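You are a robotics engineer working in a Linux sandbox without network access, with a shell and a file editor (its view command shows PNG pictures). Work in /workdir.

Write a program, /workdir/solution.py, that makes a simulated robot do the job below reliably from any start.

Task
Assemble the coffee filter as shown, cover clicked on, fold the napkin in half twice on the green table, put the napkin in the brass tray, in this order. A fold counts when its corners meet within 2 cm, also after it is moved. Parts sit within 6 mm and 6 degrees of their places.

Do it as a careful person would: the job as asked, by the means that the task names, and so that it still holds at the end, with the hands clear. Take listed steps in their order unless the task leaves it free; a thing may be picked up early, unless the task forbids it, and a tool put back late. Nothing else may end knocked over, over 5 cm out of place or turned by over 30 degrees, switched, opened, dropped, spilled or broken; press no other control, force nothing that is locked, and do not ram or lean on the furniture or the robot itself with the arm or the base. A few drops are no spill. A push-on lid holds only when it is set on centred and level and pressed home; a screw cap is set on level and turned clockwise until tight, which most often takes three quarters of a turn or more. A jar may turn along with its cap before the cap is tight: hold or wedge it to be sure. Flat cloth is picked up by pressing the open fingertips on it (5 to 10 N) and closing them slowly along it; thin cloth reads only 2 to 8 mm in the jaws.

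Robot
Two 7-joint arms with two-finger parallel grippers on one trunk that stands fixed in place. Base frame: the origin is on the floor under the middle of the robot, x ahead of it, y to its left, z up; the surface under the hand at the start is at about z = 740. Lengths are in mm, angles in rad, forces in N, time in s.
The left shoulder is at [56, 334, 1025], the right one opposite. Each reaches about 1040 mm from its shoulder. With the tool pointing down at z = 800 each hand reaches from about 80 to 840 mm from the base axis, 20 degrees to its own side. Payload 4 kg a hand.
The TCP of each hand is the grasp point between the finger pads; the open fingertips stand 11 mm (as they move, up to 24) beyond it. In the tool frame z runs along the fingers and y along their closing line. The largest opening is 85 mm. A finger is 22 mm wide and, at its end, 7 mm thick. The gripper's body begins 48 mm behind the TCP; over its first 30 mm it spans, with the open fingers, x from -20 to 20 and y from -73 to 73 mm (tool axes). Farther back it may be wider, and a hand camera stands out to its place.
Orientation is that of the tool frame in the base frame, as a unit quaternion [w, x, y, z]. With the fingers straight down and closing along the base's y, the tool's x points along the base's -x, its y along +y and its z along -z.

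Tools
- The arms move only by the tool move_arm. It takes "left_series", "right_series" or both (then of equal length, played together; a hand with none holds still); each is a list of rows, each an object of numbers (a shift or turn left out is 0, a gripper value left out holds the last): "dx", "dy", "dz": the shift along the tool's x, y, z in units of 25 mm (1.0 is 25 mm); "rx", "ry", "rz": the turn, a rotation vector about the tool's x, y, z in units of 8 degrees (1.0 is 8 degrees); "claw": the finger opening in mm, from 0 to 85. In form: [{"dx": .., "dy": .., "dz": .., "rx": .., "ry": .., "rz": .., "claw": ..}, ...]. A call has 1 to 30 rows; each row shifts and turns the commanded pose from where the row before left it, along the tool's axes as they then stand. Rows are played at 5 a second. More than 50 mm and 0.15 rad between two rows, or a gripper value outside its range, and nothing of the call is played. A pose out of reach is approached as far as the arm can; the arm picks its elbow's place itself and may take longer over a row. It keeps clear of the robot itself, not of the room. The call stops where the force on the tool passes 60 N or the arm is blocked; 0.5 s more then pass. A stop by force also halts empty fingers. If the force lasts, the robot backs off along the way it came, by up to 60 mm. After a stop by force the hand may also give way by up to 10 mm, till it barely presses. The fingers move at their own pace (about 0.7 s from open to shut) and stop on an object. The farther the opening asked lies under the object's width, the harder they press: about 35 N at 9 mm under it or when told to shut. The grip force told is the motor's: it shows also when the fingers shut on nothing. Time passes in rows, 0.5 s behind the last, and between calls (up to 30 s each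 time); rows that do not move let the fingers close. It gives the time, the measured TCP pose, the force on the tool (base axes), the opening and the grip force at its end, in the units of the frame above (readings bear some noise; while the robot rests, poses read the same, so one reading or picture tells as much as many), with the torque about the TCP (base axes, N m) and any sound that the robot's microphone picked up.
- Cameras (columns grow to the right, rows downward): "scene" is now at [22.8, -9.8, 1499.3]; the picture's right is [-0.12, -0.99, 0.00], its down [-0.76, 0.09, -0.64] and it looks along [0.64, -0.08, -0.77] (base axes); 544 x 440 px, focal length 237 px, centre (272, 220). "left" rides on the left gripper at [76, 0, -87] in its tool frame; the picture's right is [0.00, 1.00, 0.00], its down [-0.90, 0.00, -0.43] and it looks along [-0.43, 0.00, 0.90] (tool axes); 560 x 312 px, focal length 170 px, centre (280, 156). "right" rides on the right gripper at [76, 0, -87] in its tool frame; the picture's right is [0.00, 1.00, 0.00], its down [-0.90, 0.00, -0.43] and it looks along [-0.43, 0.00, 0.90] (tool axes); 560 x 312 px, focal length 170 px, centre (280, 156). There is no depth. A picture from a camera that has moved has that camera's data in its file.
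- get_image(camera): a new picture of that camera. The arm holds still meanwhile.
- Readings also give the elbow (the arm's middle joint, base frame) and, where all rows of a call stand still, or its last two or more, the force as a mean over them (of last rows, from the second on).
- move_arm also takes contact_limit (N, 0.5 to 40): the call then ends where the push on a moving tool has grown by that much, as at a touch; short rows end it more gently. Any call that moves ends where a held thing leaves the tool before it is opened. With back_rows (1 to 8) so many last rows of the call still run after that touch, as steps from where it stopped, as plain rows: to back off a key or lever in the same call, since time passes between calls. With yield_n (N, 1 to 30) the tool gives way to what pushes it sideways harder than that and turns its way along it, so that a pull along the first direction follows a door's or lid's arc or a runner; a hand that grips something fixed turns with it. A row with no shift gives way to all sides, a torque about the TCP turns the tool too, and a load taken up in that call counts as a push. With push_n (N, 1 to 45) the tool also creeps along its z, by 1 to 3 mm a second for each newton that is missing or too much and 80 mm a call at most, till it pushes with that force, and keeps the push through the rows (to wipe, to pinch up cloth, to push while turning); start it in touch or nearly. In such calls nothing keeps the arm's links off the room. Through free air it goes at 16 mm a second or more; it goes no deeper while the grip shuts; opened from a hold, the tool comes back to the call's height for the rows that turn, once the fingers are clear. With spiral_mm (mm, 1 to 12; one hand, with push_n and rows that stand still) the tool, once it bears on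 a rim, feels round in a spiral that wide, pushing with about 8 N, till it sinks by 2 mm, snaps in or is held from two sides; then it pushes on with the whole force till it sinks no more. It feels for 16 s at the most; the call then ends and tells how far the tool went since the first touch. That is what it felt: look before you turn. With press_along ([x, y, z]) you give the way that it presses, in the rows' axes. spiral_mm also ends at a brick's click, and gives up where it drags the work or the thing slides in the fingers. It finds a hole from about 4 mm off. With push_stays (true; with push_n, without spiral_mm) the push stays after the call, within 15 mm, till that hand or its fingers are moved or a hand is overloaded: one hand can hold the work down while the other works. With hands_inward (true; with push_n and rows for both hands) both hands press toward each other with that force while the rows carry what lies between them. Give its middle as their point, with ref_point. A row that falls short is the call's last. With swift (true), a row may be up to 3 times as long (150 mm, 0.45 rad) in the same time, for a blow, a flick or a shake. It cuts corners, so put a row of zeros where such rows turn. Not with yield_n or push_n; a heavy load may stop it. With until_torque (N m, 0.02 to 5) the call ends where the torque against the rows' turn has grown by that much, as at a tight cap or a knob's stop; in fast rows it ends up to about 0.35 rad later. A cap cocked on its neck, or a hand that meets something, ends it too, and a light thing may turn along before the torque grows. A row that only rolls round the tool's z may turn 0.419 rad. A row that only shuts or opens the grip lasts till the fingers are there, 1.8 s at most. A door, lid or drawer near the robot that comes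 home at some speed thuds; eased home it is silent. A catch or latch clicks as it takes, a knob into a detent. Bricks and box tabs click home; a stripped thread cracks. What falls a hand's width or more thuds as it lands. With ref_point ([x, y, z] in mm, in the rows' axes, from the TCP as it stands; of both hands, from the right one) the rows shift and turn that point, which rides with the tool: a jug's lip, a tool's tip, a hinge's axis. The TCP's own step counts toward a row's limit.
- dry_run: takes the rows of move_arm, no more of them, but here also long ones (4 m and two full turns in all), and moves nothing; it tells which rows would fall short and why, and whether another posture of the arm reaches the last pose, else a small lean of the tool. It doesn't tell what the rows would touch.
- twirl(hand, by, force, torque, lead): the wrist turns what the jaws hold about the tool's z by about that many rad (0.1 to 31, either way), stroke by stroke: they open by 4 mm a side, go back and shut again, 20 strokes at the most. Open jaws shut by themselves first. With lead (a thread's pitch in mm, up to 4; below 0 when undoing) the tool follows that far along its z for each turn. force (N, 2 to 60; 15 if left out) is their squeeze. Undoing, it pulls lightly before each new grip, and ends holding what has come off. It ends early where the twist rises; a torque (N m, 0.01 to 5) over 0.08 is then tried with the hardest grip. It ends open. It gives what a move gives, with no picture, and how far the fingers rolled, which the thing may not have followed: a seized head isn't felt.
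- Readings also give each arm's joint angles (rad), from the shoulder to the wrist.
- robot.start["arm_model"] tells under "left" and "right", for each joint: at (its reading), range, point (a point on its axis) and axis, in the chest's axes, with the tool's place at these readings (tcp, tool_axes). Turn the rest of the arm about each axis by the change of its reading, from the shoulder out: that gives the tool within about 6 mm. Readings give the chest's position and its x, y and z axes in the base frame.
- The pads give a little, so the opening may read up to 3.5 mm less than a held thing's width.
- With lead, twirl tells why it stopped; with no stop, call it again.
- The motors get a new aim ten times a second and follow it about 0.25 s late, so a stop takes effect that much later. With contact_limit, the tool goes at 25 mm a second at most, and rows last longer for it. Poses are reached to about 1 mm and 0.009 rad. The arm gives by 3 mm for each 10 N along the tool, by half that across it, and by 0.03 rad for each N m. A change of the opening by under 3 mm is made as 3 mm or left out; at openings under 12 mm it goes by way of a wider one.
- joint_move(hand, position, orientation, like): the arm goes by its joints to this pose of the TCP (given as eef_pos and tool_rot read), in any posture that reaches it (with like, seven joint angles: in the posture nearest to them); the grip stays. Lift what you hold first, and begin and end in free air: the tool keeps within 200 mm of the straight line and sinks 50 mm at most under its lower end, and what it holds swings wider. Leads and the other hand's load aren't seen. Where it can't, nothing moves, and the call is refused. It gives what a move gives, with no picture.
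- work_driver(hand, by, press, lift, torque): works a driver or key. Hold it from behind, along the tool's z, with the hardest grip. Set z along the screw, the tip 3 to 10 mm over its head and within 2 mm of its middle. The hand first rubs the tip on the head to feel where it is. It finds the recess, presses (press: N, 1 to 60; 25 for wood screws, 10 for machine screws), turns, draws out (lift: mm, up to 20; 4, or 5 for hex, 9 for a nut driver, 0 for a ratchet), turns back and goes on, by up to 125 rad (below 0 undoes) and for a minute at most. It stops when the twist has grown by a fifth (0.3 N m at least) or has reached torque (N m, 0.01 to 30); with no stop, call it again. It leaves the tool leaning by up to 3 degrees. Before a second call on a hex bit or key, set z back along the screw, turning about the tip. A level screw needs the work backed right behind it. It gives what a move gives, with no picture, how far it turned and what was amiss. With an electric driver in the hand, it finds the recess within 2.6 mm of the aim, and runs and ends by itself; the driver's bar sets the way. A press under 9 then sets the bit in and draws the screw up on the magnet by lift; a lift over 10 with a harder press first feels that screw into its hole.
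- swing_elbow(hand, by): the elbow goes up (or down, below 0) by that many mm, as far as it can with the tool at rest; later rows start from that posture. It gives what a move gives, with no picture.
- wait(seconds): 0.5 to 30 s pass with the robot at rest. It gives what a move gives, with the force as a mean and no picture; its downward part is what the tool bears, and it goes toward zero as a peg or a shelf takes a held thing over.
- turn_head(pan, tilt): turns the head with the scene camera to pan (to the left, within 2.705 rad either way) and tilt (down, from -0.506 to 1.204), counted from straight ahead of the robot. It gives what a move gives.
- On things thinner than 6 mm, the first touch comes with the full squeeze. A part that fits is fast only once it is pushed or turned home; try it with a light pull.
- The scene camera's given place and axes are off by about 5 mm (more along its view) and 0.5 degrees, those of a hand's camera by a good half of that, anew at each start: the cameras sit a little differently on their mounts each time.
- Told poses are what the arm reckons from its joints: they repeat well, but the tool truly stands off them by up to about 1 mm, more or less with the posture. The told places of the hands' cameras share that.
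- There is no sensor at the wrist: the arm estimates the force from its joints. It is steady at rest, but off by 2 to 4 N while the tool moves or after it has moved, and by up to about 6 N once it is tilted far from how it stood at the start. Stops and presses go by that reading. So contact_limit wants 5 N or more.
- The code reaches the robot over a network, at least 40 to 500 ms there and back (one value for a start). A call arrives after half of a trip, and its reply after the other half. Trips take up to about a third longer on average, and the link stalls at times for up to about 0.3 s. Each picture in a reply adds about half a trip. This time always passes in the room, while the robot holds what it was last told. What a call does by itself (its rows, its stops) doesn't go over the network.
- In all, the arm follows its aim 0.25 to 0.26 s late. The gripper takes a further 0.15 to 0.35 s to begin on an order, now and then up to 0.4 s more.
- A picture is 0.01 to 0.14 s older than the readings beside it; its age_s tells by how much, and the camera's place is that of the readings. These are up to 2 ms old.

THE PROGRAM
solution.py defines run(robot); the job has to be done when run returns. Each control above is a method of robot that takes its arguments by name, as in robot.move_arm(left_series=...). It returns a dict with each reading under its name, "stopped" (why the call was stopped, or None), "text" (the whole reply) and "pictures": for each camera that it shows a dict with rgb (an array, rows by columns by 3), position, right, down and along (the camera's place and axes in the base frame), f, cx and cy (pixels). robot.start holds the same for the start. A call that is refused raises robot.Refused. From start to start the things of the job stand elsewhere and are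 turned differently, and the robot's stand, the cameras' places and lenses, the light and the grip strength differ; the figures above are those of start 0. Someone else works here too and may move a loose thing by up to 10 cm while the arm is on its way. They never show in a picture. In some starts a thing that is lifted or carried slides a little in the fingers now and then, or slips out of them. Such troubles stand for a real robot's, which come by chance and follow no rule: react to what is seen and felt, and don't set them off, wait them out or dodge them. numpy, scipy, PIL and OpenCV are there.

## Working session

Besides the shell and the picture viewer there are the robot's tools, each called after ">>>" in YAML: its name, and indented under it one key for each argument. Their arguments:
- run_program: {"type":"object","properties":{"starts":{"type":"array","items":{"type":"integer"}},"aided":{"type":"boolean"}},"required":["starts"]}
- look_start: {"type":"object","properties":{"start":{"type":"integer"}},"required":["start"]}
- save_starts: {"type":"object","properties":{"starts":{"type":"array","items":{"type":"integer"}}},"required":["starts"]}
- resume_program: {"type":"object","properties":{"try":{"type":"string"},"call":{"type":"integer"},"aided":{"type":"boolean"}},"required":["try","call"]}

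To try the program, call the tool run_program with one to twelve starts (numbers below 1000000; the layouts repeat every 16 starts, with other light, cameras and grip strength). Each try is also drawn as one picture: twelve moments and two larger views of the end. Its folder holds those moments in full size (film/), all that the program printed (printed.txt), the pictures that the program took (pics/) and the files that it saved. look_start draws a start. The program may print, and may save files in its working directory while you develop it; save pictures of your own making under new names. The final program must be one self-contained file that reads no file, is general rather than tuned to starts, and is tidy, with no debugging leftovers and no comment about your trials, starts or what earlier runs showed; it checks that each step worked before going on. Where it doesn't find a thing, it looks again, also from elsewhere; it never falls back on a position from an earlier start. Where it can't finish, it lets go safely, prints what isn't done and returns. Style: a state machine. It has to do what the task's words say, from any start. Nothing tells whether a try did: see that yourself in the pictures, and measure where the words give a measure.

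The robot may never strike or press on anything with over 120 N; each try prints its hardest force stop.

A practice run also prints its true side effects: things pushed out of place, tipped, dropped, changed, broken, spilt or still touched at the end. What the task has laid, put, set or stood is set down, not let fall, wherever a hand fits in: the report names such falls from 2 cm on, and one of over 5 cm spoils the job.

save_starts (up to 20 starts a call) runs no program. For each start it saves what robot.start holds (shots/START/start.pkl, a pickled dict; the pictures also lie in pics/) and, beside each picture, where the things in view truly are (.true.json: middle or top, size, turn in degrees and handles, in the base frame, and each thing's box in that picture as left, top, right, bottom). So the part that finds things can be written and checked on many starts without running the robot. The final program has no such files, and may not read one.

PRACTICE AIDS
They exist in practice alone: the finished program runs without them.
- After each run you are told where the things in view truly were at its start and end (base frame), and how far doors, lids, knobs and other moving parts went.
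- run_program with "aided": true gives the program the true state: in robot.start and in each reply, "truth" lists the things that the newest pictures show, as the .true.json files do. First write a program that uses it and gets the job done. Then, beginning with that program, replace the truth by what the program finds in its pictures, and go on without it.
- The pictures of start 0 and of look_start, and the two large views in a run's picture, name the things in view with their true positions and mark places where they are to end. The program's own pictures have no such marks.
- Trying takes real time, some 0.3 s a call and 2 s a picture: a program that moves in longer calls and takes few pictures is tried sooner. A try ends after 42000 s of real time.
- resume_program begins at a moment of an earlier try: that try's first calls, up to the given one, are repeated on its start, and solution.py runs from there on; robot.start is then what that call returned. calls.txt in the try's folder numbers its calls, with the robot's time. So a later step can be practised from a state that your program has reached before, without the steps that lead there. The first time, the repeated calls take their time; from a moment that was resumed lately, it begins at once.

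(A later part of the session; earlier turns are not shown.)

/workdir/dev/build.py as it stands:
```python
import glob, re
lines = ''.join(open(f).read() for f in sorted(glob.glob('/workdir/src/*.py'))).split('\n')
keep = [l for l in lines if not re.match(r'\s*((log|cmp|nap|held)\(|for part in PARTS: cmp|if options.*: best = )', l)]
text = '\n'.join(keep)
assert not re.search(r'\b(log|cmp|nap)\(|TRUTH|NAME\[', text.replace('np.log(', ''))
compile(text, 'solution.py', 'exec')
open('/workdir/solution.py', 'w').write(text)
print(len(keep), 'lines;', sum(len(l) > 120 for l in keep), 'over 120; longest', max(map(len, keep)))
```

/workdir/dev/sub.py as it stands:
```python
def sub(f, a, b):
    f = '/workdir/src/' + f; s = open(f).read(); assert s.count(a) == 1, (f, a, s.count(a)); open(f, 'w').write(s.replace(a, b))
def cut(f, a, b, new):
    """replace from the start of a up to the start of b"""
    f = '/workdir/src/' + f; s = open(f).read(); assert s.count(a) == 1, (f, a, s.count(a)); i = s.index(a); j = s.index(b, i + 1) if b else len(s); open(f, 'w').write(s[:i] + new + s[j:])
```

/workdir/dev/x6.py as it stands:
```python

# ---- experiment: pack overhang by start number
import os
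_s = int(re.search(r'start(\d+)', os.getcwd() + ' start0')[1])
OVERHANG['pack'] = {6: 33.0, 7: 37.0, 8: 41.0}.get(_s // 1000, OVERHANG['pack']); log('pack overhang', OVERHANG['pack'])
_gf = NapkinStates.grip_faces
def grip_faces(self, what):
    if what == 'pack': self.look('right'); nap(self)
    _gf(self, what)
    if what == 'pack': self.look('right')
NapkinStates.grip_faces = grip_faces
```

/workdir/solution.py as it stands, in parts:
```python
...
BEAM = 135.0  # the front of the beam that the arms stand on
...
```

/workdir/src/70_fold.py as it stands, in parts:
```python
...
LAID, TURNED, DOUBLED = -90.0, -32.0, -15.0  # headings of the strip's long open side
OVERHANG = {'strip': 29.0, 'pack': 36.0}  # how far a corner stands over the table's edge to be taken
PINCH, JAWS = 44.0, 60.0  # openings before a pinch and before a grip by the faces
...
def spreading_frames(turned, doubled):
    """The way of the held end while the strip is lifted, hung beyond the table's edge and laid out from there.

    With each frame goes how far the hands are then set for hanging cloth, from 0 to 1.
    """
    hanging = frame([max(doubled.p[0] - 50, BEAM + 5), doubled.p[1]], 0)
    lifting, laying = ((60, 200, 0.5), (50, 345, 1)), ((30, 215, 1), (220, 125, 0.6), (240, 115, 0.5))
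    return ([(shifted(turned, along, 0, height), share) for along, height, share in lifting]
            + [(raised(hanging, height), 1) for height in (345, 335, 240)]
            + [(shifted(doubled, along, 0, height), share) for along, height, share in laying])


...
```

>>> run_program:
  starts: [6012,6013,6014,6015,7008,7013,7017,7010,8000,8003,8006,8011]
  aided: true

```text
start 6012: the program ran to its end; ended at 398 s after 210 calls; force stops 0; side effects: none; picture: runs/072_start6012/film.png
truly, at the start (base frame, mm): drip saucer middle [544.0, 401.0, 746.0], turned 121.0 degrees; filter pot middle [539.0, 513.0, 770.0], turned 11.0 degrees; coffee chamber middle [558.0, 288.0, 773.0], turned -69.0 degrees; plunger middle [416.0, 409.0, 756.0], turned 38.0 degrees; filter cover middle [317.0, 372.0, 752.0], turned -67.0 degrees; napkin middle [442.0, 28.0, 740.0], its own corners [[278.0, 216.0, 741.0], [257.0, -126.0, 741.0], [598.0, -154.0, 741.0], [618.0, 189.0, 741.0]], 100% lying open; green table top [562.0, 50.0, 740.0], turned -90.0 degrees; tray top [434.0, -328.0, 744.0], turned -89.0 degrees; brass tray middle [434.0, -328.0, 751.0], turned -89.0 degrees
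truly, at the end (base frame, mm): drip saucer middle [544.0, 401.0, 746.0], turned 122.0 degrees; filter pot middle [543.0, 401.0, 773.0], turned 20.0 degrees; coffee chamber middle [543.0, 401.0, 828.0], turned -70.0 degrees; filter cover middle [543.0, 401.0, 865.0], turned -65.0 degrees; napkin middle [433.0, -329.0, 753.0], its own corners [[344.0, -405.0, 747.0], [350.0, -399.0, 745.0], [345.0, -399.0, 745.0], [348.0, -396.0, 746.0]], 25% lying open; green table top [562.0, 50.0, 740.0], turned -90.0 degrees; tray top [434.0, -328.0, 744.0], turned -89.0 degrees; brass tray middle [434.0, -328.0, 751.0], turned -89.0 degrees; cooling bowl middle [720.0, -320.0, 759.0], turned 90.0 degrees
fetch_part: the pot has slid in the fingers
take_stock: it slipped from the fingers
fetch_part: the hand met something at the chamber
fetch_part: it slipped from the fingers
The filter is assembled, and the napkin lies folded in the tray.

start 6013: the program ran to its end; ended at 308 s after 168 calls; force stops 0; side effects: none; picture: runs/072_start6013/film.png
truly, at the start (base frame, mm): drip saucer middle [486.0, 215.0, 746.0], turned 154.0 degrees; filter pot middle [757.0, 227.0, 770.0], turned -60.0 degrees; coffee chamber middle [591.0, 443.0, 773.0], turned 85.0 degrees; plunger middle [632.0, 279.0, 756.0], turned -2.0 degrees; filter cover middle [461.0, 332.0, 752.0], turned 127.0 degrees; napkin middle [643.0, -52.0, 740.0], its own corners [[472.0, 131.0, 741.0], [464.0, -212.0, 741.0], [805.0, -227.0, 741.0], [814.0, 116.0, 741.0]], 100% lying open; green table top [712.0, -50.0, 740.0], turned -90.0 degrees; tray top [605.0, -447.0, 744.0], turned -120.0 degrees; brass tray middle [605.0, -447.0, 751.0], turned -120.0 degrees; coffee beaker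 middle [880.0, -300.0, 775.0], turned 90.0 degrees
truly, at the end (base frame, mm): drip saucer middle [486.0, 215.0, 746.0], turned 154.0 degrees; filter pot middle [488.0, 214.0, 773.0], turned -60.0 degrees; coffee chamber middle [488.0, 214.0, 828.0], turned 85.0 degrees; filter cover middle [488.0, 214.0, 865.0], turned 127.0 degrees; napkin middle [614.0, -441.0, 752.0], its own corners [[584.0, -330.0, 747.0], [588.0, -334.0, 745.0], [591.0, -332.0, 745.0], [590.0, -335.0, 746.0]], 25% lying open; green table top [712.0, -50.0, 740.0], turned -90.0 degrees; tray top [605.0, -447.0, 744.0], turned -120.0 degrees; brass tray middle [605.0, -447.0, 751.0], turned -120.0 degrees
The filter is assembled, and the napkin lies folded in the tray.

start 6014: the program ran to its end; ended at 353 s after 176 calls; force stops 0; side effects: none; picture: runs/072_start6014/film.png
truly, at the start (base frame, mm): drip saucer middle [498.0, 566.0, 746.0], turned -20.0 degrees; filter pot middle [649.0, 536.0, 770.0], turned -34.0 degrees; coffee chamber middle [653.0, 400.0, 773.0], turned -68.0 degrees; plunger middle [473.0, 330.0, 756.0], turned -6.0 degrees; filter cover middle [564.0, 337.0, 752.0], turned 101.0 degrees; napkin middle [554.0, 88.0, 740.0], its own corners [[378.0, 266.0, 741.0], [379.0, -78.0, 741.0], [721.0, -84.0, 741.0], [720.0, 260.0, 741.0]], 100% lying open; green table top [712.0, 100.0, 740.0], turned -90.0 degrees; tray top [654.0, -289.0, 744.0], turned -104.0 degrees
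truly, at the end (base frame, mm): drip saucer middle [498.0, 566.0, 746.0], turned -20.0 degrees; filter pot middle [501.0, 568.0, 773.0], turned -33.0 degrees; coffee chamber middle [500.0, 568.0, 828.0], turned -66.0 degrees; filter cover middle [500.0, 568.0, 865.0], turned 102.0 degrees; napkin middle [653.0, -292.0, 748.0], its own corners [[600.0, -185.0, 745.0], [599.0, -194.0, 745.0], [601.0, -194.0, 745.0], [608.0, -191.0, 745.0]], 27% lying open; green table top [712.0, 100.0, 740.0], turned -90.0 degrees; tray top [654.0, -289.0, 744.0], turned -104.0 degrees; brass tray middle [654.0, -289.0, 751.0], turned -104.0 degrees
The filter is assembled, and the napkin lies folded in the tray.

start 6015: the program ran to its end; ended at 306 s after 178 calls; force stops 0; side effects: none; picture: runs/072_start6015/film.png
truly, at the start (base frame, mm): drip saucer middle [699.0, 339.0, 746.0], turned 49.0 degrees; filter pot middle [578.0, 455.0, 770.0], turned 122.0 degrees; coffee chamber middle [642.0, 574.0, 773.0], turned -42.0 degrees; plunger middle [560.0, 369.0, 756.0], turned -124.0 degrees; filter cover middle [530.0, 604.0, 752.0], turned -88.0 degrees; napkin middle [609.0, 79.0, 740.0], its own corners [[432.0, 255.0, 741.0], [436.0, -88.0, 741.0], [777.0, -91.0, 741.0], [774.0, 252.0, 741.0]], 100% lying open; green table top [712.0, 100.0, 740.0], turned -90.0 degrees; tray top [555.0, -271.0, 744.0], turned -100.0 degrees; brass tray middle [555.0, -271.0, 751.0], turned -100.0 degrees; leaflet middle [911.0, 380.0, 873.0], turned -85.0 degrees
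truly, at the end (base frame, mm): drip saucer middle [699.0, 339.0, 746.0], turned 49.0 degrees; filter pot middle [702.0, 338.0, 773.0], turned 123.0 degrees; coffee chamber middle [702.0, 338.0, 828.0], turned -37.0 degrees; filter cover middle [702.0, 338.0, 865.0], turned -88.0 degrees; napkin middle [555.0, -268.0, 747.0], its own corners [[461.0, -334.0, 749.0], [458.0, -329.0, 745.0], [457.0, -327.0, 745.0], [461.0, -325.0, 746.0]], 27% lying open; green table top [712.0, 100.0, 740.0], turned -90.0 degrees; tray top [555.0, -271.0, 744.0], turned -100.0 degrees; brass tray middle [555.0, -271.0, 751.0], turned -100.0 degrees
fetch_part: the chamber is not in the fingers
The filter is assembled, and the napkin lies folded in the tray.

start 7008: the program ran to its end; ended at 316 s after 170 calls; force stops 0; side effects: none; picture: runs/072_start7008/film.png
truly, at the start (base frame, mm): drip saucer middle [560.0, 142.0, 746.0], turned -93.0 degrees; filter pot middle [783.0, 162.0, 770.0], turned 178.0 degrees; coffee chamber middle [506.0, 314.0, 773.0], turned 84.0 degrees; plunger middle [662.0, 160.0, 756.0], turned -167.0 degrees; filter cover middle [600.0, 378.0, 752.0], turned -34.0 degrees; napkin middle [642.0, -96.0, 740.0], its own corners [[468.0, 84.0, 741.0], [465.0, -259.0, 741.0], [807.0, -269.0, 741.0], [810.0, 75.0, 741.0]], 100% lying open; green table top [712.0, -100.0, 740.0], turned -90.0 degrees; tray top [635.0, -484.0, 744.0], turned -67.0 degrees; brass tray middle [635.0, -484.0, 751.0], turned -67.0 degrees
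truly, at the end (base frame, mm): drip saucer middle [560.0, 142.0, 746.0], turned -93.0 degrees; filter pot middle [563.0, 143.0, 773.0], turned 178.0 degrees; coffee chamber middle [563.0, 142.0, 828.0], turned 85.0 degrees; filter cover middle [563.0, 142.0, 865.0], turned -34.0 degrees; napkin middle [638.0, -477.0, 748.0], its own corners [[532.0, -430.0, 747.0], [534.0, -430.0, 745.0], [535.0, -424.0, 745.0], [541.0, -428.0, 746.0]], 27% lying open; green table top [712.0, -100.0, 740.0], turned -90.0 degrees; tray top [635.0, -484.0, 744.0], turned -67.0 degrees; brass tray middle [635.0, -484.0, 751.0], turned -67.0 degrees
The filter is assembled, and the napkin lies folded in the tray.

start 7013: the program ran to its end; ended at 302 s after 171 calls; force stops 0; side effects: none; picture: runs/072_start7013/film.png
truly, at the start (base frame, mm): drip saucer middle [714.0, 286.0, 746.0], turned -125.0 degrees; filter pot middle [552.0, 267.0, 770.0], turned -129.0 degrees; coffee chamber middle [763.0, 389.0, 773.0], turned 90.0 degrees; plunger middle [546.0, 520.0, 756.0], turned 163.0 degrees; filter cover middle [564.0, 377.0, 752.0], turned -5.0 degrees; napkin middle [679.0, -12.0, 740.0], its own corners [[493.0, 155.0, 741.0], [515.0, -188.0, 741.0], [856.0, -172.0, 741.0], [834.0, 170.0, 744.0]], 100% lying open; green table top [763.0, 0.0, 740.0], turned -90.0 degrees; tray top [686.0, -401.0, 744.0], turned -76.0 degrees; brass tray middle [686.0, -401.0, 751.0], turned -76.0 degrees
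truly, at the end (base frame, mm): drip saucer middle [715.0, 286.0, 746.0], turned -125.0 degrees; filter pot middle [718.0, 287.0, 773.0], turned -129.0 degrees; coffee chamber middle [717.0, 287.0, 828.0], turned 93.0 degrees; filter cover middle [717.0, 287.0, 865.0], turned -5.0 degrees; napkin middle [687.0, -392.0, 748.0], its own corners [[588.0, -335.0, 747.0], [591.0, -334.0, 745.0], [591.0, -330.0, 745.0], [595.0, -333.0, 746.0]], 27% lying open; green table top [763.0, 0.0, 740.0], turned -90.0 degrees; tray top [686.0, -401.0, 744.0], turned -76.0 degrees; brass tray middle [686.0, -401.0, 751.0], turned -76.0 degrees
The filter is assembled, and the napkin lies folded in the tray.

start 7017: the program ran to its end; ended at 323 s after 184 calls; force stops 0; side effects: none; picture: runs/072_start7017/film.png
truly, at the start (base frame, mm): drip saucer middle [650.0, 302.0, 746.0], turned 10.0 degrees; filter pot middle [634.0, 467.0, 770.0], turned 102.0 degrees; coffee chamber middle [385.0, 354.0, 773.0], turned 152.0 degrees; plunger middle [542.0, 271.0, 756.0], turned -29.0 degrees; filter cover middle [418.0, 506.0, 752.0], turned -131.0 degrees; napkin middle [555.0, 23.0, 740.0], its own corners [[371.0, 192.0, 741.0], [389.0, -150.0, 741.0], [730.0, -139.0, 741.0], [712.0, 203.0, 741.0]], 100% lying open; green table top [662.0, 50.0, 740.0], turned -90.0 degrees; tray top [460.0, -294.0, 744.0], turned -91.0 degrees; brass tray middle [460.0, -294.0, 751.0], turned -91.0 degrees
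truly, at the end (base frame, mm): drip saucer middle [650.0, 302.0, 746.0], turned 10.0 degrees; filter pot middle [653.0, 303.0, 773.0], turned 103.0 degrees; coffee chamber middle [652.0, 302.0, 828.0], turned 153.0 degrees; filter cover middle [652.0, 302.0, 865.0], turned -128.0 degrees; napkin middle [452.0, -291.0, 748.0], its own corners [[369.0, -371.0, 746.0], [374.0, -371.0, 745.0], [368.0, -368.0, 745.0], [371.0, -365.0, 746.0]], 26% lying open; green table top [662.0, 50.0, 740.0], turned -90.0 degrees; tray top [460.0, -294.0, 744.0], turned -91.0 degrees; brass tray middle [460.0, -294.0, 751.0], turned -91.0 degrees
stack_part: it slipped from the fingers
The filter is assembled, and the napkin lies folded in the tray.

start 7010: the program ran to its end; ended at 357 s after 183 calls; force stops 0; side effects: none; picture: runs/072_start7010/film.png
truly, at the start (base frame, mm): drip saucer middle [510.0, 274.0, 746.0], turned -9.0 degrees; filter pot middle [613.0, 517.0, 770.0], turned 45.0 degrees; coffee chamber middle [335.0, 543.0, 773.0], turned -177.0 degrees; plunger middle [393.0, 302.0, 756.0], turned -38.0 degrees; filter cover middle [289.0, 309.0, 752.0], turned 14.0 degrees; napkin middle [460.0, 23.0, 740.0], its own corners [[280.0, 197.0, 741.0], [289.0, -147.0, 741.0], [631.0, -145.0, 741.0], [622.0, 198.0, 741.0]], 100% lying open; green table top [562.0, 50.0, 740.0], turned -90.0 degrees; tray top [393.0, -332.0, 744.0], turned -97.0 degrees; leaflet middle [785.0, 298.0, 873.0], turned -91.0 degrees; brass tray middle [393.0, -332.0, 751.0], turned -97.0 degrees
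truly, at the end (base frame, mm): drip saucer middle [511.0, 274.0, 746.0], turned -9.0 degrees; filter pot middle [511.0, 275.0, 773.0], turned 15.0 degrees; coffee chamber middle [510.0, 275.0, 828.0], turned 174.0 degrees; filter cover middle [510.0, 275.0, 865.0], turned 22.0 degrees; napkin middle [385.0, -332.0, 751.0], its own corners [[299.0, -405.0, 747.0], [297.0, -399.0, 745.0], [286.0, -396.0, 745.0], [300.0, -398.0, 746.0]], 25% lying open; green table top [562.0, 50.0, 740.0], turned -90.0 degrees; tray top [393.0, -332.0, 744.0], turned -97.0 degrees; brass tray middle [393.0, -332.0, 751.0], turned -97.0 degrees; cooling bowl middle [720.0, -320.0, 759.0], turned 90.0 degrees
fetch_part: the cover is not in the fingers
The filter is assembled, and the napkin lies folded in the tray.

start 8000: the program ran to its end; ended at 302 s after 166 calls; force stops 0; side effects: none; picture: runs/072_start8000/film.png
truly, at the start (base frame, mm): drip saucer middle [560.0, 142.0, 746.0], turned -93.0 degrees; filter pot middle [783.0, 162.0, 770.0], turned 178.0 degrees; coffee chamber middle [506.0, 314.0, 773.0], turned 84.0 degrees; plunger middle [662.0, 160.0, 756.0], turned -167.0 degrees; filter cover middle [600.0, 378.0, 752.0], turned -34.0 degrees; napkin middle [642.0, -96.0, 740.0], its own corners [[468.0, 84.0, 741.0], [465.0, -259.0, 741.0], [807.0, -269.0, 741.0], [810.0, 75.0, 741.0]], 100% lying open; green table top [712.0, -100.0, 740.0], turned -90.0 degrees; tray top [635.0, -484.0, 744.0], turned -67.0 degrees
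truly, at the end (base frame, mm): drip saucer middle [560.0, 142.0, 746.0], turned -93.0 degrees; filter pot middle [562.0, 142.0, 773.0], turned 179.0 degrees; coffee chamber middle [562.0, 141.0, 828.0], turned 85.0 degrees; filter cover middle [562.0, 141.0, 865.0], turned -34.0 degrees; napkin middle [629.0, -474.0, 748.0], its own corners [[522.0, -428.0, 748.0], [526.0, -428.0, 745.0], [526.0, -423.0, 745.0], [532.0, -425.0, 746.0]], 27% lying open; green table top [712.0, -100.0, 740.0], turned -90.0 degrees; tray top [635.0, -484.0, 744.0], turned -67.0 degrees; brass tray middle [635.0, -484.0, 751.0], turned -67.0 degrees
The filter is assembled, and the napkin lies folded in the tray.

start 8003: the program ran to its end; ended at 326 s after 181 calls; force stops 0; side effects: none; picture: runs/072_start8003/film.png
truly, at the start (base frame, mm): drip saucer middle [575.0, 332.0, 746.0], turned 73.0 degrees; filter pot middle [495.0, 528.0, 770.0], turned -80.0 degrees; coffee chamber middle [699.0, 471.0, 773.0], turned -148.0 degrees; plunger middle [458.0, 310.0, 756.0], turned 103.0 degrees; filter cover middle [742.0, 297.0, 752.0], turned -177.0 degrees; napkin middle [619.0, 38.0, 740.0], its own corners [[452.0, 224.0, 741.0], [437.0, -120.0, 741.0], [778.0, -141.0, 741.0], [793.0, 202.0, 741.0]], 100% lying open; green table top [762.0, 50.0, 740.0], turned -90.0 degrees; tray top [597.0, -323.0, 744.0], turned -61.0 degrees
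truly, at the end (base frame, mm): drip saucer middle [577.0, 333.0, 746.0], turned 69.0 degrees; filter pot middle [577.0, 334.0, 773.0], turned 149.0 degrees; coffee chamber middle [576.0, 334.0, 828.0], turned -145.0 degrees; filter cover middle [576.0, 334.0, 865.0], turned -177.0 degrees; napkin middle [591.0, -311.0, 752.0], its own corners [[481.0, -285.0, 747.0], [484.0, -282.0, 745.0], [484.0, -279.0, 745.0], [489.0, -282.0, 746.0]], 26% lying open; green table top [762.0, 50.0, 740.0], turned -90.0 degrees; tray top [597.0, -323.0, 744.0], turned -61.0 degrees; brass tray middle [597.0, -323.0, 751.0], turned -61.0 degrees
fetch_part: it slipped from the fingers
The filter is assembled, and the napkin lies folded in the tray.

start 8006: the program ran to its end; ended at 282 s after 166 calls; force stops 0; side effects: none; picture: runs/072_start8006/film.png
truly, at the start (base frame, mm): drip saucer middle [481.0, 364.0, 746.0], turned -122.0 degrees; filter pot middle [501.0, 481.0, 770.0], turned -120.0 degrees; coffee chamber middle [355.0, 574.0, 773.0], turned -152.0 degrees; plunger middle [338.0, 322.0, 756.0], turned 61.0 degrees; filter cover middle [356.0, 462.0, 752.0], turned 78.0 degrees; napkin middle [458.0, 66.0, 740.0], its own corners [[314.0, 271.0, 741.0], [258.0, -68.0, 741.0], [594.0, -130.0, 741.0], [650.0, 209.0, 741.0]], 100% lying open; green table top [562.0, 50.0, 740.0], turned -90.0 degrees; tray top [428.0, -334.0, 744.0], turned -98.0 degrees; leaflet middle [756.0, 290.0, 873.0], turned -93.0 degrees
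truly, at the end (base frame, mm): drip saucer middle [481.0, 364.0, 746.0], turned -122.0 degrees; filter pot middle [482.0, 367.0, 773.0], turned -120.0 degrees; coffee chamber middle [482.0, 367.0, 828.0], turned -152.0 degrees; filter cover middle [482.0, 367.0, 865.0], turned 78.0 degrees; napkin middle [413.0, -331.0, 754.0], its own corners [[325.0, -405.0, 748.0], [331.0, -400.0, 745.0], [327.0, -402.0, 745.0], [327.0, -397.0, 746.0]], 24% lying open; green table top [562.0, 50.0, 740.0], turned -90.0 degrees; tray top [428.0, -334.0, 744.0], turned -98.0 degrees; brass tray middle [428.0, -334.0, 751.0], turned -98.0 degrees; cooling bowl middle [720.0, -320.0, 759.0], turned 90.0 degrees; leaflet middle [756.0, 290.0, 873.0], turned -93.0 degrees
The filter is assembled, and the napkin lies folded in the tray.

start 8011: the program ran to its end; ended at 328 s after 168 calls; force stops 0; side effects: none; picture: runs/072_start8011/film.png
truly, at the start (base frame, mm): drip saucer middle [534.0, 221.0, 746.0], turned -116.0 degrees; filter pot middle [665.0, 299.0, 770.0], turned 151.0 degrees; coffee chamber middle [536.0, 412.0, 773.0], turned -111.0 degrees; plunger middle [376.0, 403.0, 756.0], turned 156.0 degrees; filter cover middle [481.0, 330.0, 752.0], turned 94.0 degrees; napkin middle [532.0, -63.0, 740.0], its own corners [[359.0, 118.0, 741.0], [355.0, -225.0, 741.0], [696.0, -237.0, 741.0], [701.0, 107.0, 741.0]], 100% lying open; green table top [662.0, -50.0, 740.0], turned -90.0 degrees; tray top [555.0, -387.0, 744.0], turned -105.0 degrees
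truly, at the end (base frame, mm): drip saucer middle [534.0, 221.0, 746.0], turned -116.0 degrees; filter pot middle [537.0, 222.0, 773.0], turned 142.0 degrees; coffee chamber middle [537.0, 223.0, 828.0], turned -109.0 degrees; filter cover middle [537.0, 223.0, 865.0], turned 94.0 degrees; napkin middle [546.0, -385.0, 753.0], its own corners [[440.0, -436.0, 746.0], [453.0, -442.0, 745.0], [447.0, -438.0, 745.0], [448.0, -433.0, 746.0]], 25% lying open; green table top [662.0, -50.0, 740.0], turned -90.0 degrees; tray top [555.0, -387.0, 744.0], turned -105.0 degrees; brass tray middle [555.0, -387.0, 751.0], turned -105.0 degrees
The filter is assembled, and the napkin lies folded in the tray.
```

```bash
cd /workdir; python dev/stat.py '072_*'; for d in runs/072_*; do echo $d $(grep "NAP grip_faces" $d/log.txt | tail -2 | cut -d']' -f2 | tr '\n' ' '); done; grep -h "^edge" runs/072*/log.txt | awk '{printf "%.1f ", $2-$3}'
```

```text
run          ang | turned A(0-3) B(1-2) | hang B | laid B(1-2)  | pack 0-2  1-2  3-2  2-seen | w grip | end 0-2 1-2 3-2 sp
072:6012      -21 |  -6, -6  -5, -2 |  -5, -1 |   6, -2 |  -2, -6   5, -2   1,  1   5,  4 | 2.7 |  -1, -6   5, -1   3,  3 9
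072:6013      -21 |  -5, -4  -6, -2 |  -6, -2 |   6, -2 |   0, -5   6, -2   3,  1  -1,  4 | 3.1 |   2, -7   4, -1   4,  1 8
072:6014      -20 |  -6, -7  -6, -3 |  -1,  3 |   5, -1 |  -6, -3   5, -1   0,  6   7,  2 | 3.2 |  -9, -4   0, -2  -5,  6 10
072:6015      -24 |  -6, -5  -6, -3 |  -1,  4 |   3, -1 |   5, -5   2,  0   4,  4   3,  3 | 3.2 |   5, -6   2, -2   4,  2 8
072:7008      -23 |  -6, -6  -5, -3 |  -4,  0 |   5, -1 |   5, -4   6, -1   7,  4   1,  4 | 3.2 |   4, -5   5, -3   6,  4 9
072:7010      -29 |  -7, -5  -6, -2 | -46, 33 |  12, -3 |  13, -6  12, -3  15,  0   2,  5 | 3.3 |  14, -7  11, -1  14,  0 15
072:7013      -23 |  -6, -5  -6, -2 |  -2,  3 |   5,  0 |   3, -2   4,  0   5,  4   3,  2 | 3.2 |   4, -4   4, -1   4,  3 7
072:7017      -20 |  -6, -4  -6, -2 |  -5,  3 |   7, -1 |   3, -1   6, -1   5,  3   0,  2 | 3.2 |   1, -3   6, -2   3,  3 6
072:8000      -23 |  -6, -7  -5, -2 |  -4, -4 |   4, -1 |   3, -4   5,  0   4,  5   2,  3 | 3.2 |   3, -5   5, -1   4,  5 10
072:8003      -23 |  -6, -4  -6, -4 |  -4,  0 |   5, -2 |   1, -4   5, -1   5,  4   3,  4 | 3.3 |   4, -5   2, -1   5,  3 8
072:8006      -23 |  -5, -6  -5, -2 |  -2, -2 |   6, -2 |  -4, -1   6, -1   0,  5   4,  1 | 3.1 |  -1, -4   4,  2   0,  5 9
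072:8011      -21 |  -6, -6  -5, -2 |  -7, -4 |   7, -3 |  -5, -3   7, -3   0,  3   8,  6 | 2.9 |  -7,  0   7, -3   0,  5 14
runs/072_start6012 -33 111 -6 | -25 112 -6 | -30 116 -7 | -28 117 -5 spread 8 -31 110 23 | -22 113 18 | -27 115 17 | -26 115 17 spread 10
runs/072_start6013 -35 -104 -8 | -30 -101 -9 | -34 -97 -10 | -31 -97 -7 spread 8 -35 -103 22 | -29 -100 16 | -34 -97 14 | -32 -98 16 spread 10
runs/072_start6014 -35 127 -6 | -24 124 -4 | -27 126 -5 | -27 134 -4 spread 11 -30 126 25 | -17 128 21 | -22 128 22 | -24 133 17 spread 13
runs/072_start6015 -26 105 2 | -27 111 -5 | -30 112 -5 | -25 115 -2 spread 10 -19 107 28 | -22 113 20 | -24 112 21 | -20 114 20 spread 10
runs/072_start7008 -32 -163 -9 | -30 -160 -14 | -34 -157 -16 | -28 -155 -10 spread 9 -33 -163 24 | -31 -158 17 | -36 -157 17 | -31 -156 16 spread 10
runs/072_start7010 -27 99 -1 | -25 103 -8 | -36 108 -9 | -24 105 -2 spread 15 -22 101 27 | -22 106 20 | -34 109 18 | -20 107 20 spread 17
runs/072_start7013 -30 -75 -8 | -28 -72 -13 | -32 -71 -14 | -27 -67 -9 spread 8 -28 -72 26 | -27 -67 19 | -32 -68 20 | -27 -66 19 spread 9
runs/072_start7017 -34 67 -9 | -31 68 -11 | -35 71 -13 | -30 73 -9 spread 7 -34 69 24 | -29 72 18 | -35 73 18 | -30 74 18 spread 8
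runs/072_start8000 -33 -166 -16 | -30 -162 -18 | -34 -160 -19 | -31 -156 -15 spread 10 -37 -162 25 | -33 -157 17 | -38 -157 18 | -35 -154 16 spread 12
runs/072_start8003 -31 22 -17 | -29 24 -19 | -32 27 -21 | -28 30 -16 spread 8 -36 26 24 | -32 29 18 | -37 31 17 | -33 32 16 spread 10
runs/072_start8006 -35 94 -14 | -28 93 -13 | -31 96 -15 | -31 101 -13 spread 8 -36 98 24 | -26 100 20 | -32 101 19 | -32 104 17 spread 10
runs/072_start8011 -39 -15 -12 | -28 -20 -9 | -33 -15 -11 | -33 -12 -10 spread 12 -40 -17 22 | -25 -18 21 | -32 -15 18 | -32 -13 17 spread 15
-0.1 1.4 0.0 1.6 0.4 -0.2 -1.4 1.0 -0.3 -1.0 -0.1 0.1 
```

```bash
cd /workdir && for r in 072_start7010 072_start6012 072_start8006 070_start44 069_start34 070_start2006 068_start18 070_start1014; do echo $r; grep "NAP double_strip" runs/$r/log.txt | head -3 | cut -d']' -f2; done
```

```text
072_start7010
 -38 61 355 | -18 113 26 | -35 106 26 | -42 66 352 spread 333
 -39 62 250 | -13 137 -33 | -24 104 -79 | -43 67 246 spread 332
 219 -8 131 | 30 101 1 | 21 109 1 | 217 -3 127 spread 264
072_start6012
 -50 134 359 | -11 167 31 | -19 172 26 | -54 141 353 spread 336
 -51 135 254 | -25 165 -74 | -32 166 -79 | -54 142 248 spread 334
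 206 69 132 | 9 147 1 | 5 151 1 | 206 75 126 spread 253
072_start8006
 -54 125 356 | -45 171 27 | -48 168 25 | -58 131 351 spread 333
 -53 125 251 | -24 165 -78 | -37 167 -80 | -57 131 247 spread 334
 205 61 131 | 7 145 1 | 3 148 1 | 204 67 125 spread 255
070_start44
 -51 136 356 | -39 182 30 | -43 182 26 | -54 142 351 spread 333
 -50 135 251 | -18 179 -76 | -38 183 -79 | -53 142 246 spread 333
 208 70 132 | 9 160 1 | 5 162 1 | 208 77 126 spread 258
069_start34
 -51 68 356 | -34 115 28 | -51 117 24 | -55 75 351 spread 335
 -51 68 251 | -28 118 -77 | -41 118 -81 | -56 75 246 spread 335
 205 4 131 | 6 92 1 | 1 96 1 | 204 11 125 spread 258
070_start2006
 -50 128 357 | -35 173 29 | -50 172 26 | -54 134 352 spread 333
 -50 128 252 | -25 170 -76 | -37 168 -79 | -54 134 247 spread 333
 207 63 131 | 21 153 1 | 17 155 1 | 206 69 126 spread 247
068_start18
 -43 72 355 | -16 118 27 | -43 114 24 | -47 76 352 spread 333
 -44 73 250 | -12 115 -78 | -45 118 -81 | -47 77 247 spread 334
 214 5 131 | 12 91 1 | 8 94 2 | 213 9 127 spread 258
070_start1014
 -51 112 360 | -26 156 35 | -27 161 31 | -54 119 354 spread 333
 -52 113 255 | -14 155 -70 | -13 161 -75 | -56 120 249 spread 335
 206 48 132 | 21 130 1 | 18 132 1 | 206 55 126 spread 244
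```

View /workdir/runs/072_start7010/film.png

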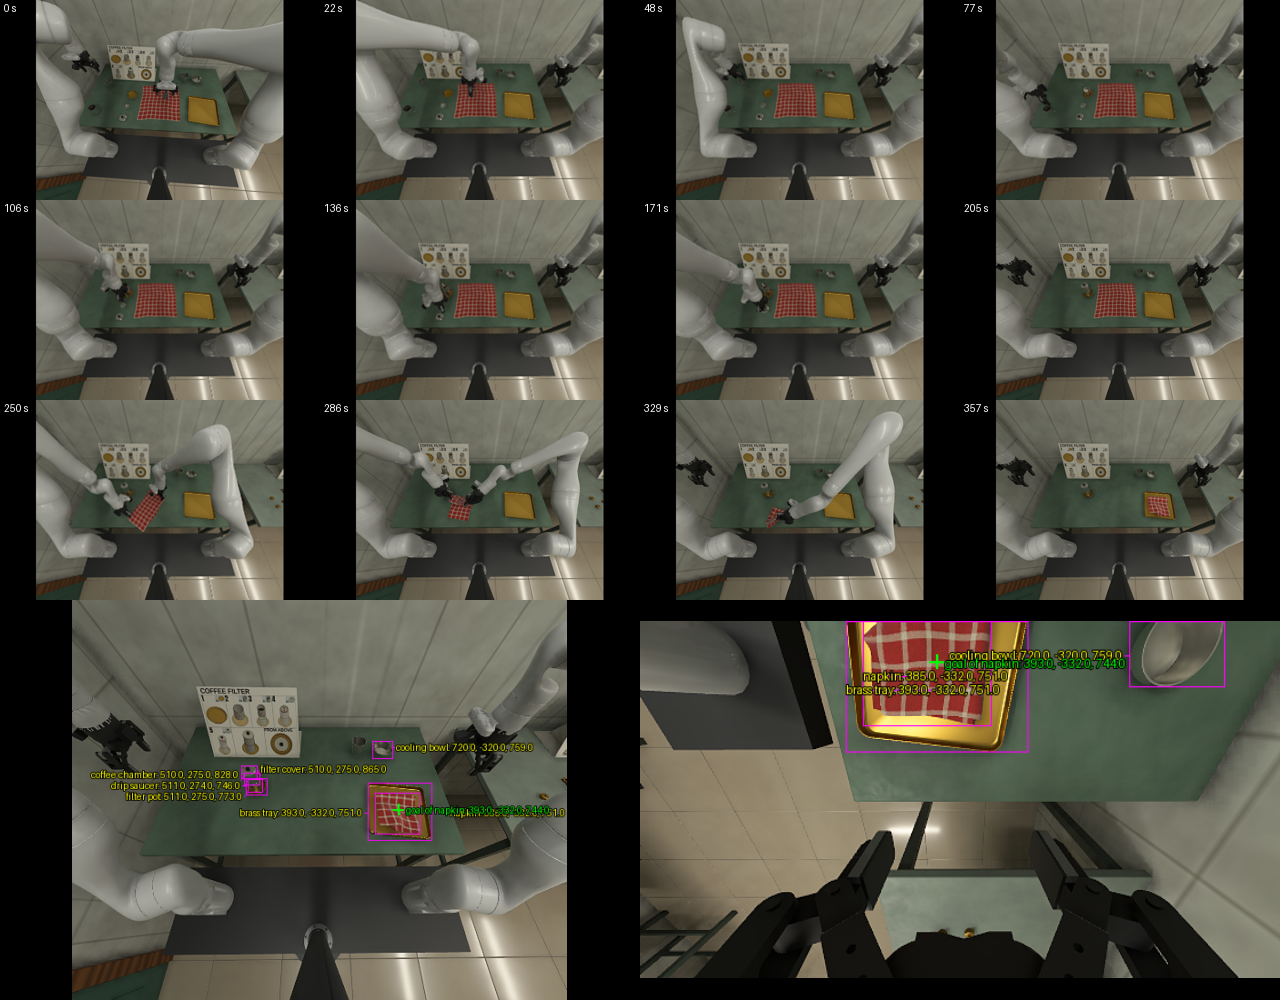

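```bash
cd /workdir && for r in 072_start7010 069_start34 072_start6012; do echo $r; grep -A14 "plan pack" runs/$r/log.txt | grep -v "^NAP" | cut -c1-260 | head -12; done; grep -c "out of reach" runs/07[02]*/log.txt | grep -v ":0"
```

```text
072_start7010
plan pack 79.34462726160093
#143 move_arm 276.8 carry_end:1587 double_strip:1603  l [178.0, 203.7, 1093.7] F[-2.0, -2.7, -0.5] w2.0 g20.9 r [162.0, 60.9, 1095.7] F[-0.2, -0.1, 3.4] w1.7 g20.3
#144 move_arm 278.6 carry_end:1587 double_strip:1603  l [177.3, 203.9, 989.0] F[-0.2, -2.0, -0.4] w2.0 g21.0 r [161.3, 61.5, 990.3] F[-1.4, 0.1, 2.5] w1.7 g20.5
#145 move_arm 282.4 carry_end:1587 double_strip:1603  l [476.3, 127.3, 861.9] F[0.4, -3.2, -1.3] w2.0 g20.8 r [419.1, -6.0, 869.3] F[-0.8, -0.1, 2.4] w1.7 g20.3
#146 PIC scene look_around:815 double_strip:1605
#147 move_arm 285.2 carry_end:1587 double_strip:1607  l [395.0, 218.0, 867.4] F[-1.7, -3.7, 0.6] w2.0 g20.4 r [338.7, 85.0, 871.0] F[-0.6, 0.1, 1.7] w1.7 g21.2
#148 PIC scene double_strip:1609 g:1791
#149 move_arm 287.4 carry_end:1587 double_strip:1607  l [355.8, 219.6, 818.6] F[0.7, -3.8, 1.8] w2.0 g21.0 r [296.2, 87.6, 808.5] F[0.3, -0.2, 1.4] w1.7 g20.7
069_start34
plan pack 59.96132881748244
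#129 move_arm 235.6 carry_end:1569 double_strip:1585  l [167.6, 215.8, 1090.9] F[0.8, 0.1, 1.2] w2.2 g37.8 r [157.0, 71.8, 1092.9] F[0.9, -1.5, 2.6] w1.4 g37.4
#130 move_arm 237.3 carry_end:1569 double_strip:1585  l [167.2, 215.9, 985.8] F[1.2, 1.4, 1.5] w2.2 g37.9 r [156.4, 72.0, 988.4] F[-0.7, -0.7, 3.7] w1.4 g38.1
#131 move_arm 240.7 carry_end:1569 double_strip:1585  l [465.4, 141.2, 861.0] F[-0.4, 1.4, 3.5] w2.2 g37.9 r [414.8, 7.5, 868.0] F[-0.8, -0.5, 2.6] w1.4 g37.8
#132 PIC scene look_around:809 double_strip:1587
#133 move_arm 243.0 carry_end:1569 double_strip:1589  l [364.3, 207.5, 865.6] F[0.4, -0.8, 1.5] w2.2 g37.7 r [312.5, 73.4, 868.5] F[0.9, -1.4, 3.5] w1.4 g37.7
#134 PIC scene double_strip:1591 g:1773
#135 move_arm 244.8 carry_end:1569 double_strip:1589  l [313.6, 218.1, 816.1] F[0.9, 0.8, 2.3] w2.2 g38.1 r [258.6, 83.3, 805.3] F[0.2, 0.2, 2.8] w1.4 g37.5
072_start6012
plan pack 6.807785086403131
#170 move_arm 322.1 carry_end:1587 double_strip:1603  l [169.6, 283.1, 1091.5] F[0.8, 0.3, -0.8] w2.3 g7.4 r [160.7, 138.1, 1095.9] F[0.4, 0.6, 3.2] w1.7 g42.6
#171 move_arm 323.9 carry_end:1587 double_strip:1603  l [169.4, 283.5, 986.4] F[0.7, -0.1, -1.0] w2.3 g6.4 r [160.4, 138.6, 990.8] F[2.2, 0.3, 2.8] w1.7 g43.3
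#172 move_arm 328.4 carry_end:1587 double_strip:1603  l [468.0, 208.4, 861.7] F[1.0, 0.8, 0.3] w2.3 g6.9 r [418.8, 71.4, 869.9] F[1.4, -0.3, 1.7] w1.7 g42.7
#173 PIC scene look_around:815 double_strip:1605
#174 move_arm 331.4 carry_end:1587 double_strip:1607  l [373.2, 263.2, 865.1] F[1.3, 1.9, -1.5] w2.1 g6.5 r [322.9, 126.5, 870.5] F[1.0, -0.3, 2.6] w1.7 g42.8
#175 PIC scene double_strip:1609 g:1791
#176 move_arm 333.3 carry_end:1587 double_strip:1607  l [318.9, 273.2, 815.9] F[0.9, 0.5, -0.8] w2.1 g6.3 r [265.2, 137.9, 808.3] F[1.1, -0.1, 2.0] w2.1 g42.6
runs/070_start2006/log.txt:20
```

```bash
cd /workdir && python - <<'EOF'
exec(open('dev/sub.py').read())
sub('70_fold.py', "'pack': 36.0}", "'pack': 35.0}")
sub('70_fold.py', "max(doubled.p[0] - 50, BEAM + 5)", "max(doubled.p[0] - 50, BEAM)")
EOF
python dev/build.py && python dev/mock.py 063_start1 | tail -2; python dev/mock.py 072_start7010 | tail -2; cp solution.py /tmp/solution_073.py
```

```text
1693 lines; 0 over 120; longest 120
check_tray: the napkin does not lie folded
Not done: the napkin is not seen lying folded in the tray
stack_part: the chamber is not where it was
Not done: the chamber is not in its place; the plunger is not in its place; the cover is not in its place; the cover is not clicked on; the napkin has 0 of its 2 folds; the napkin is not seen lying folded in the tray
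```

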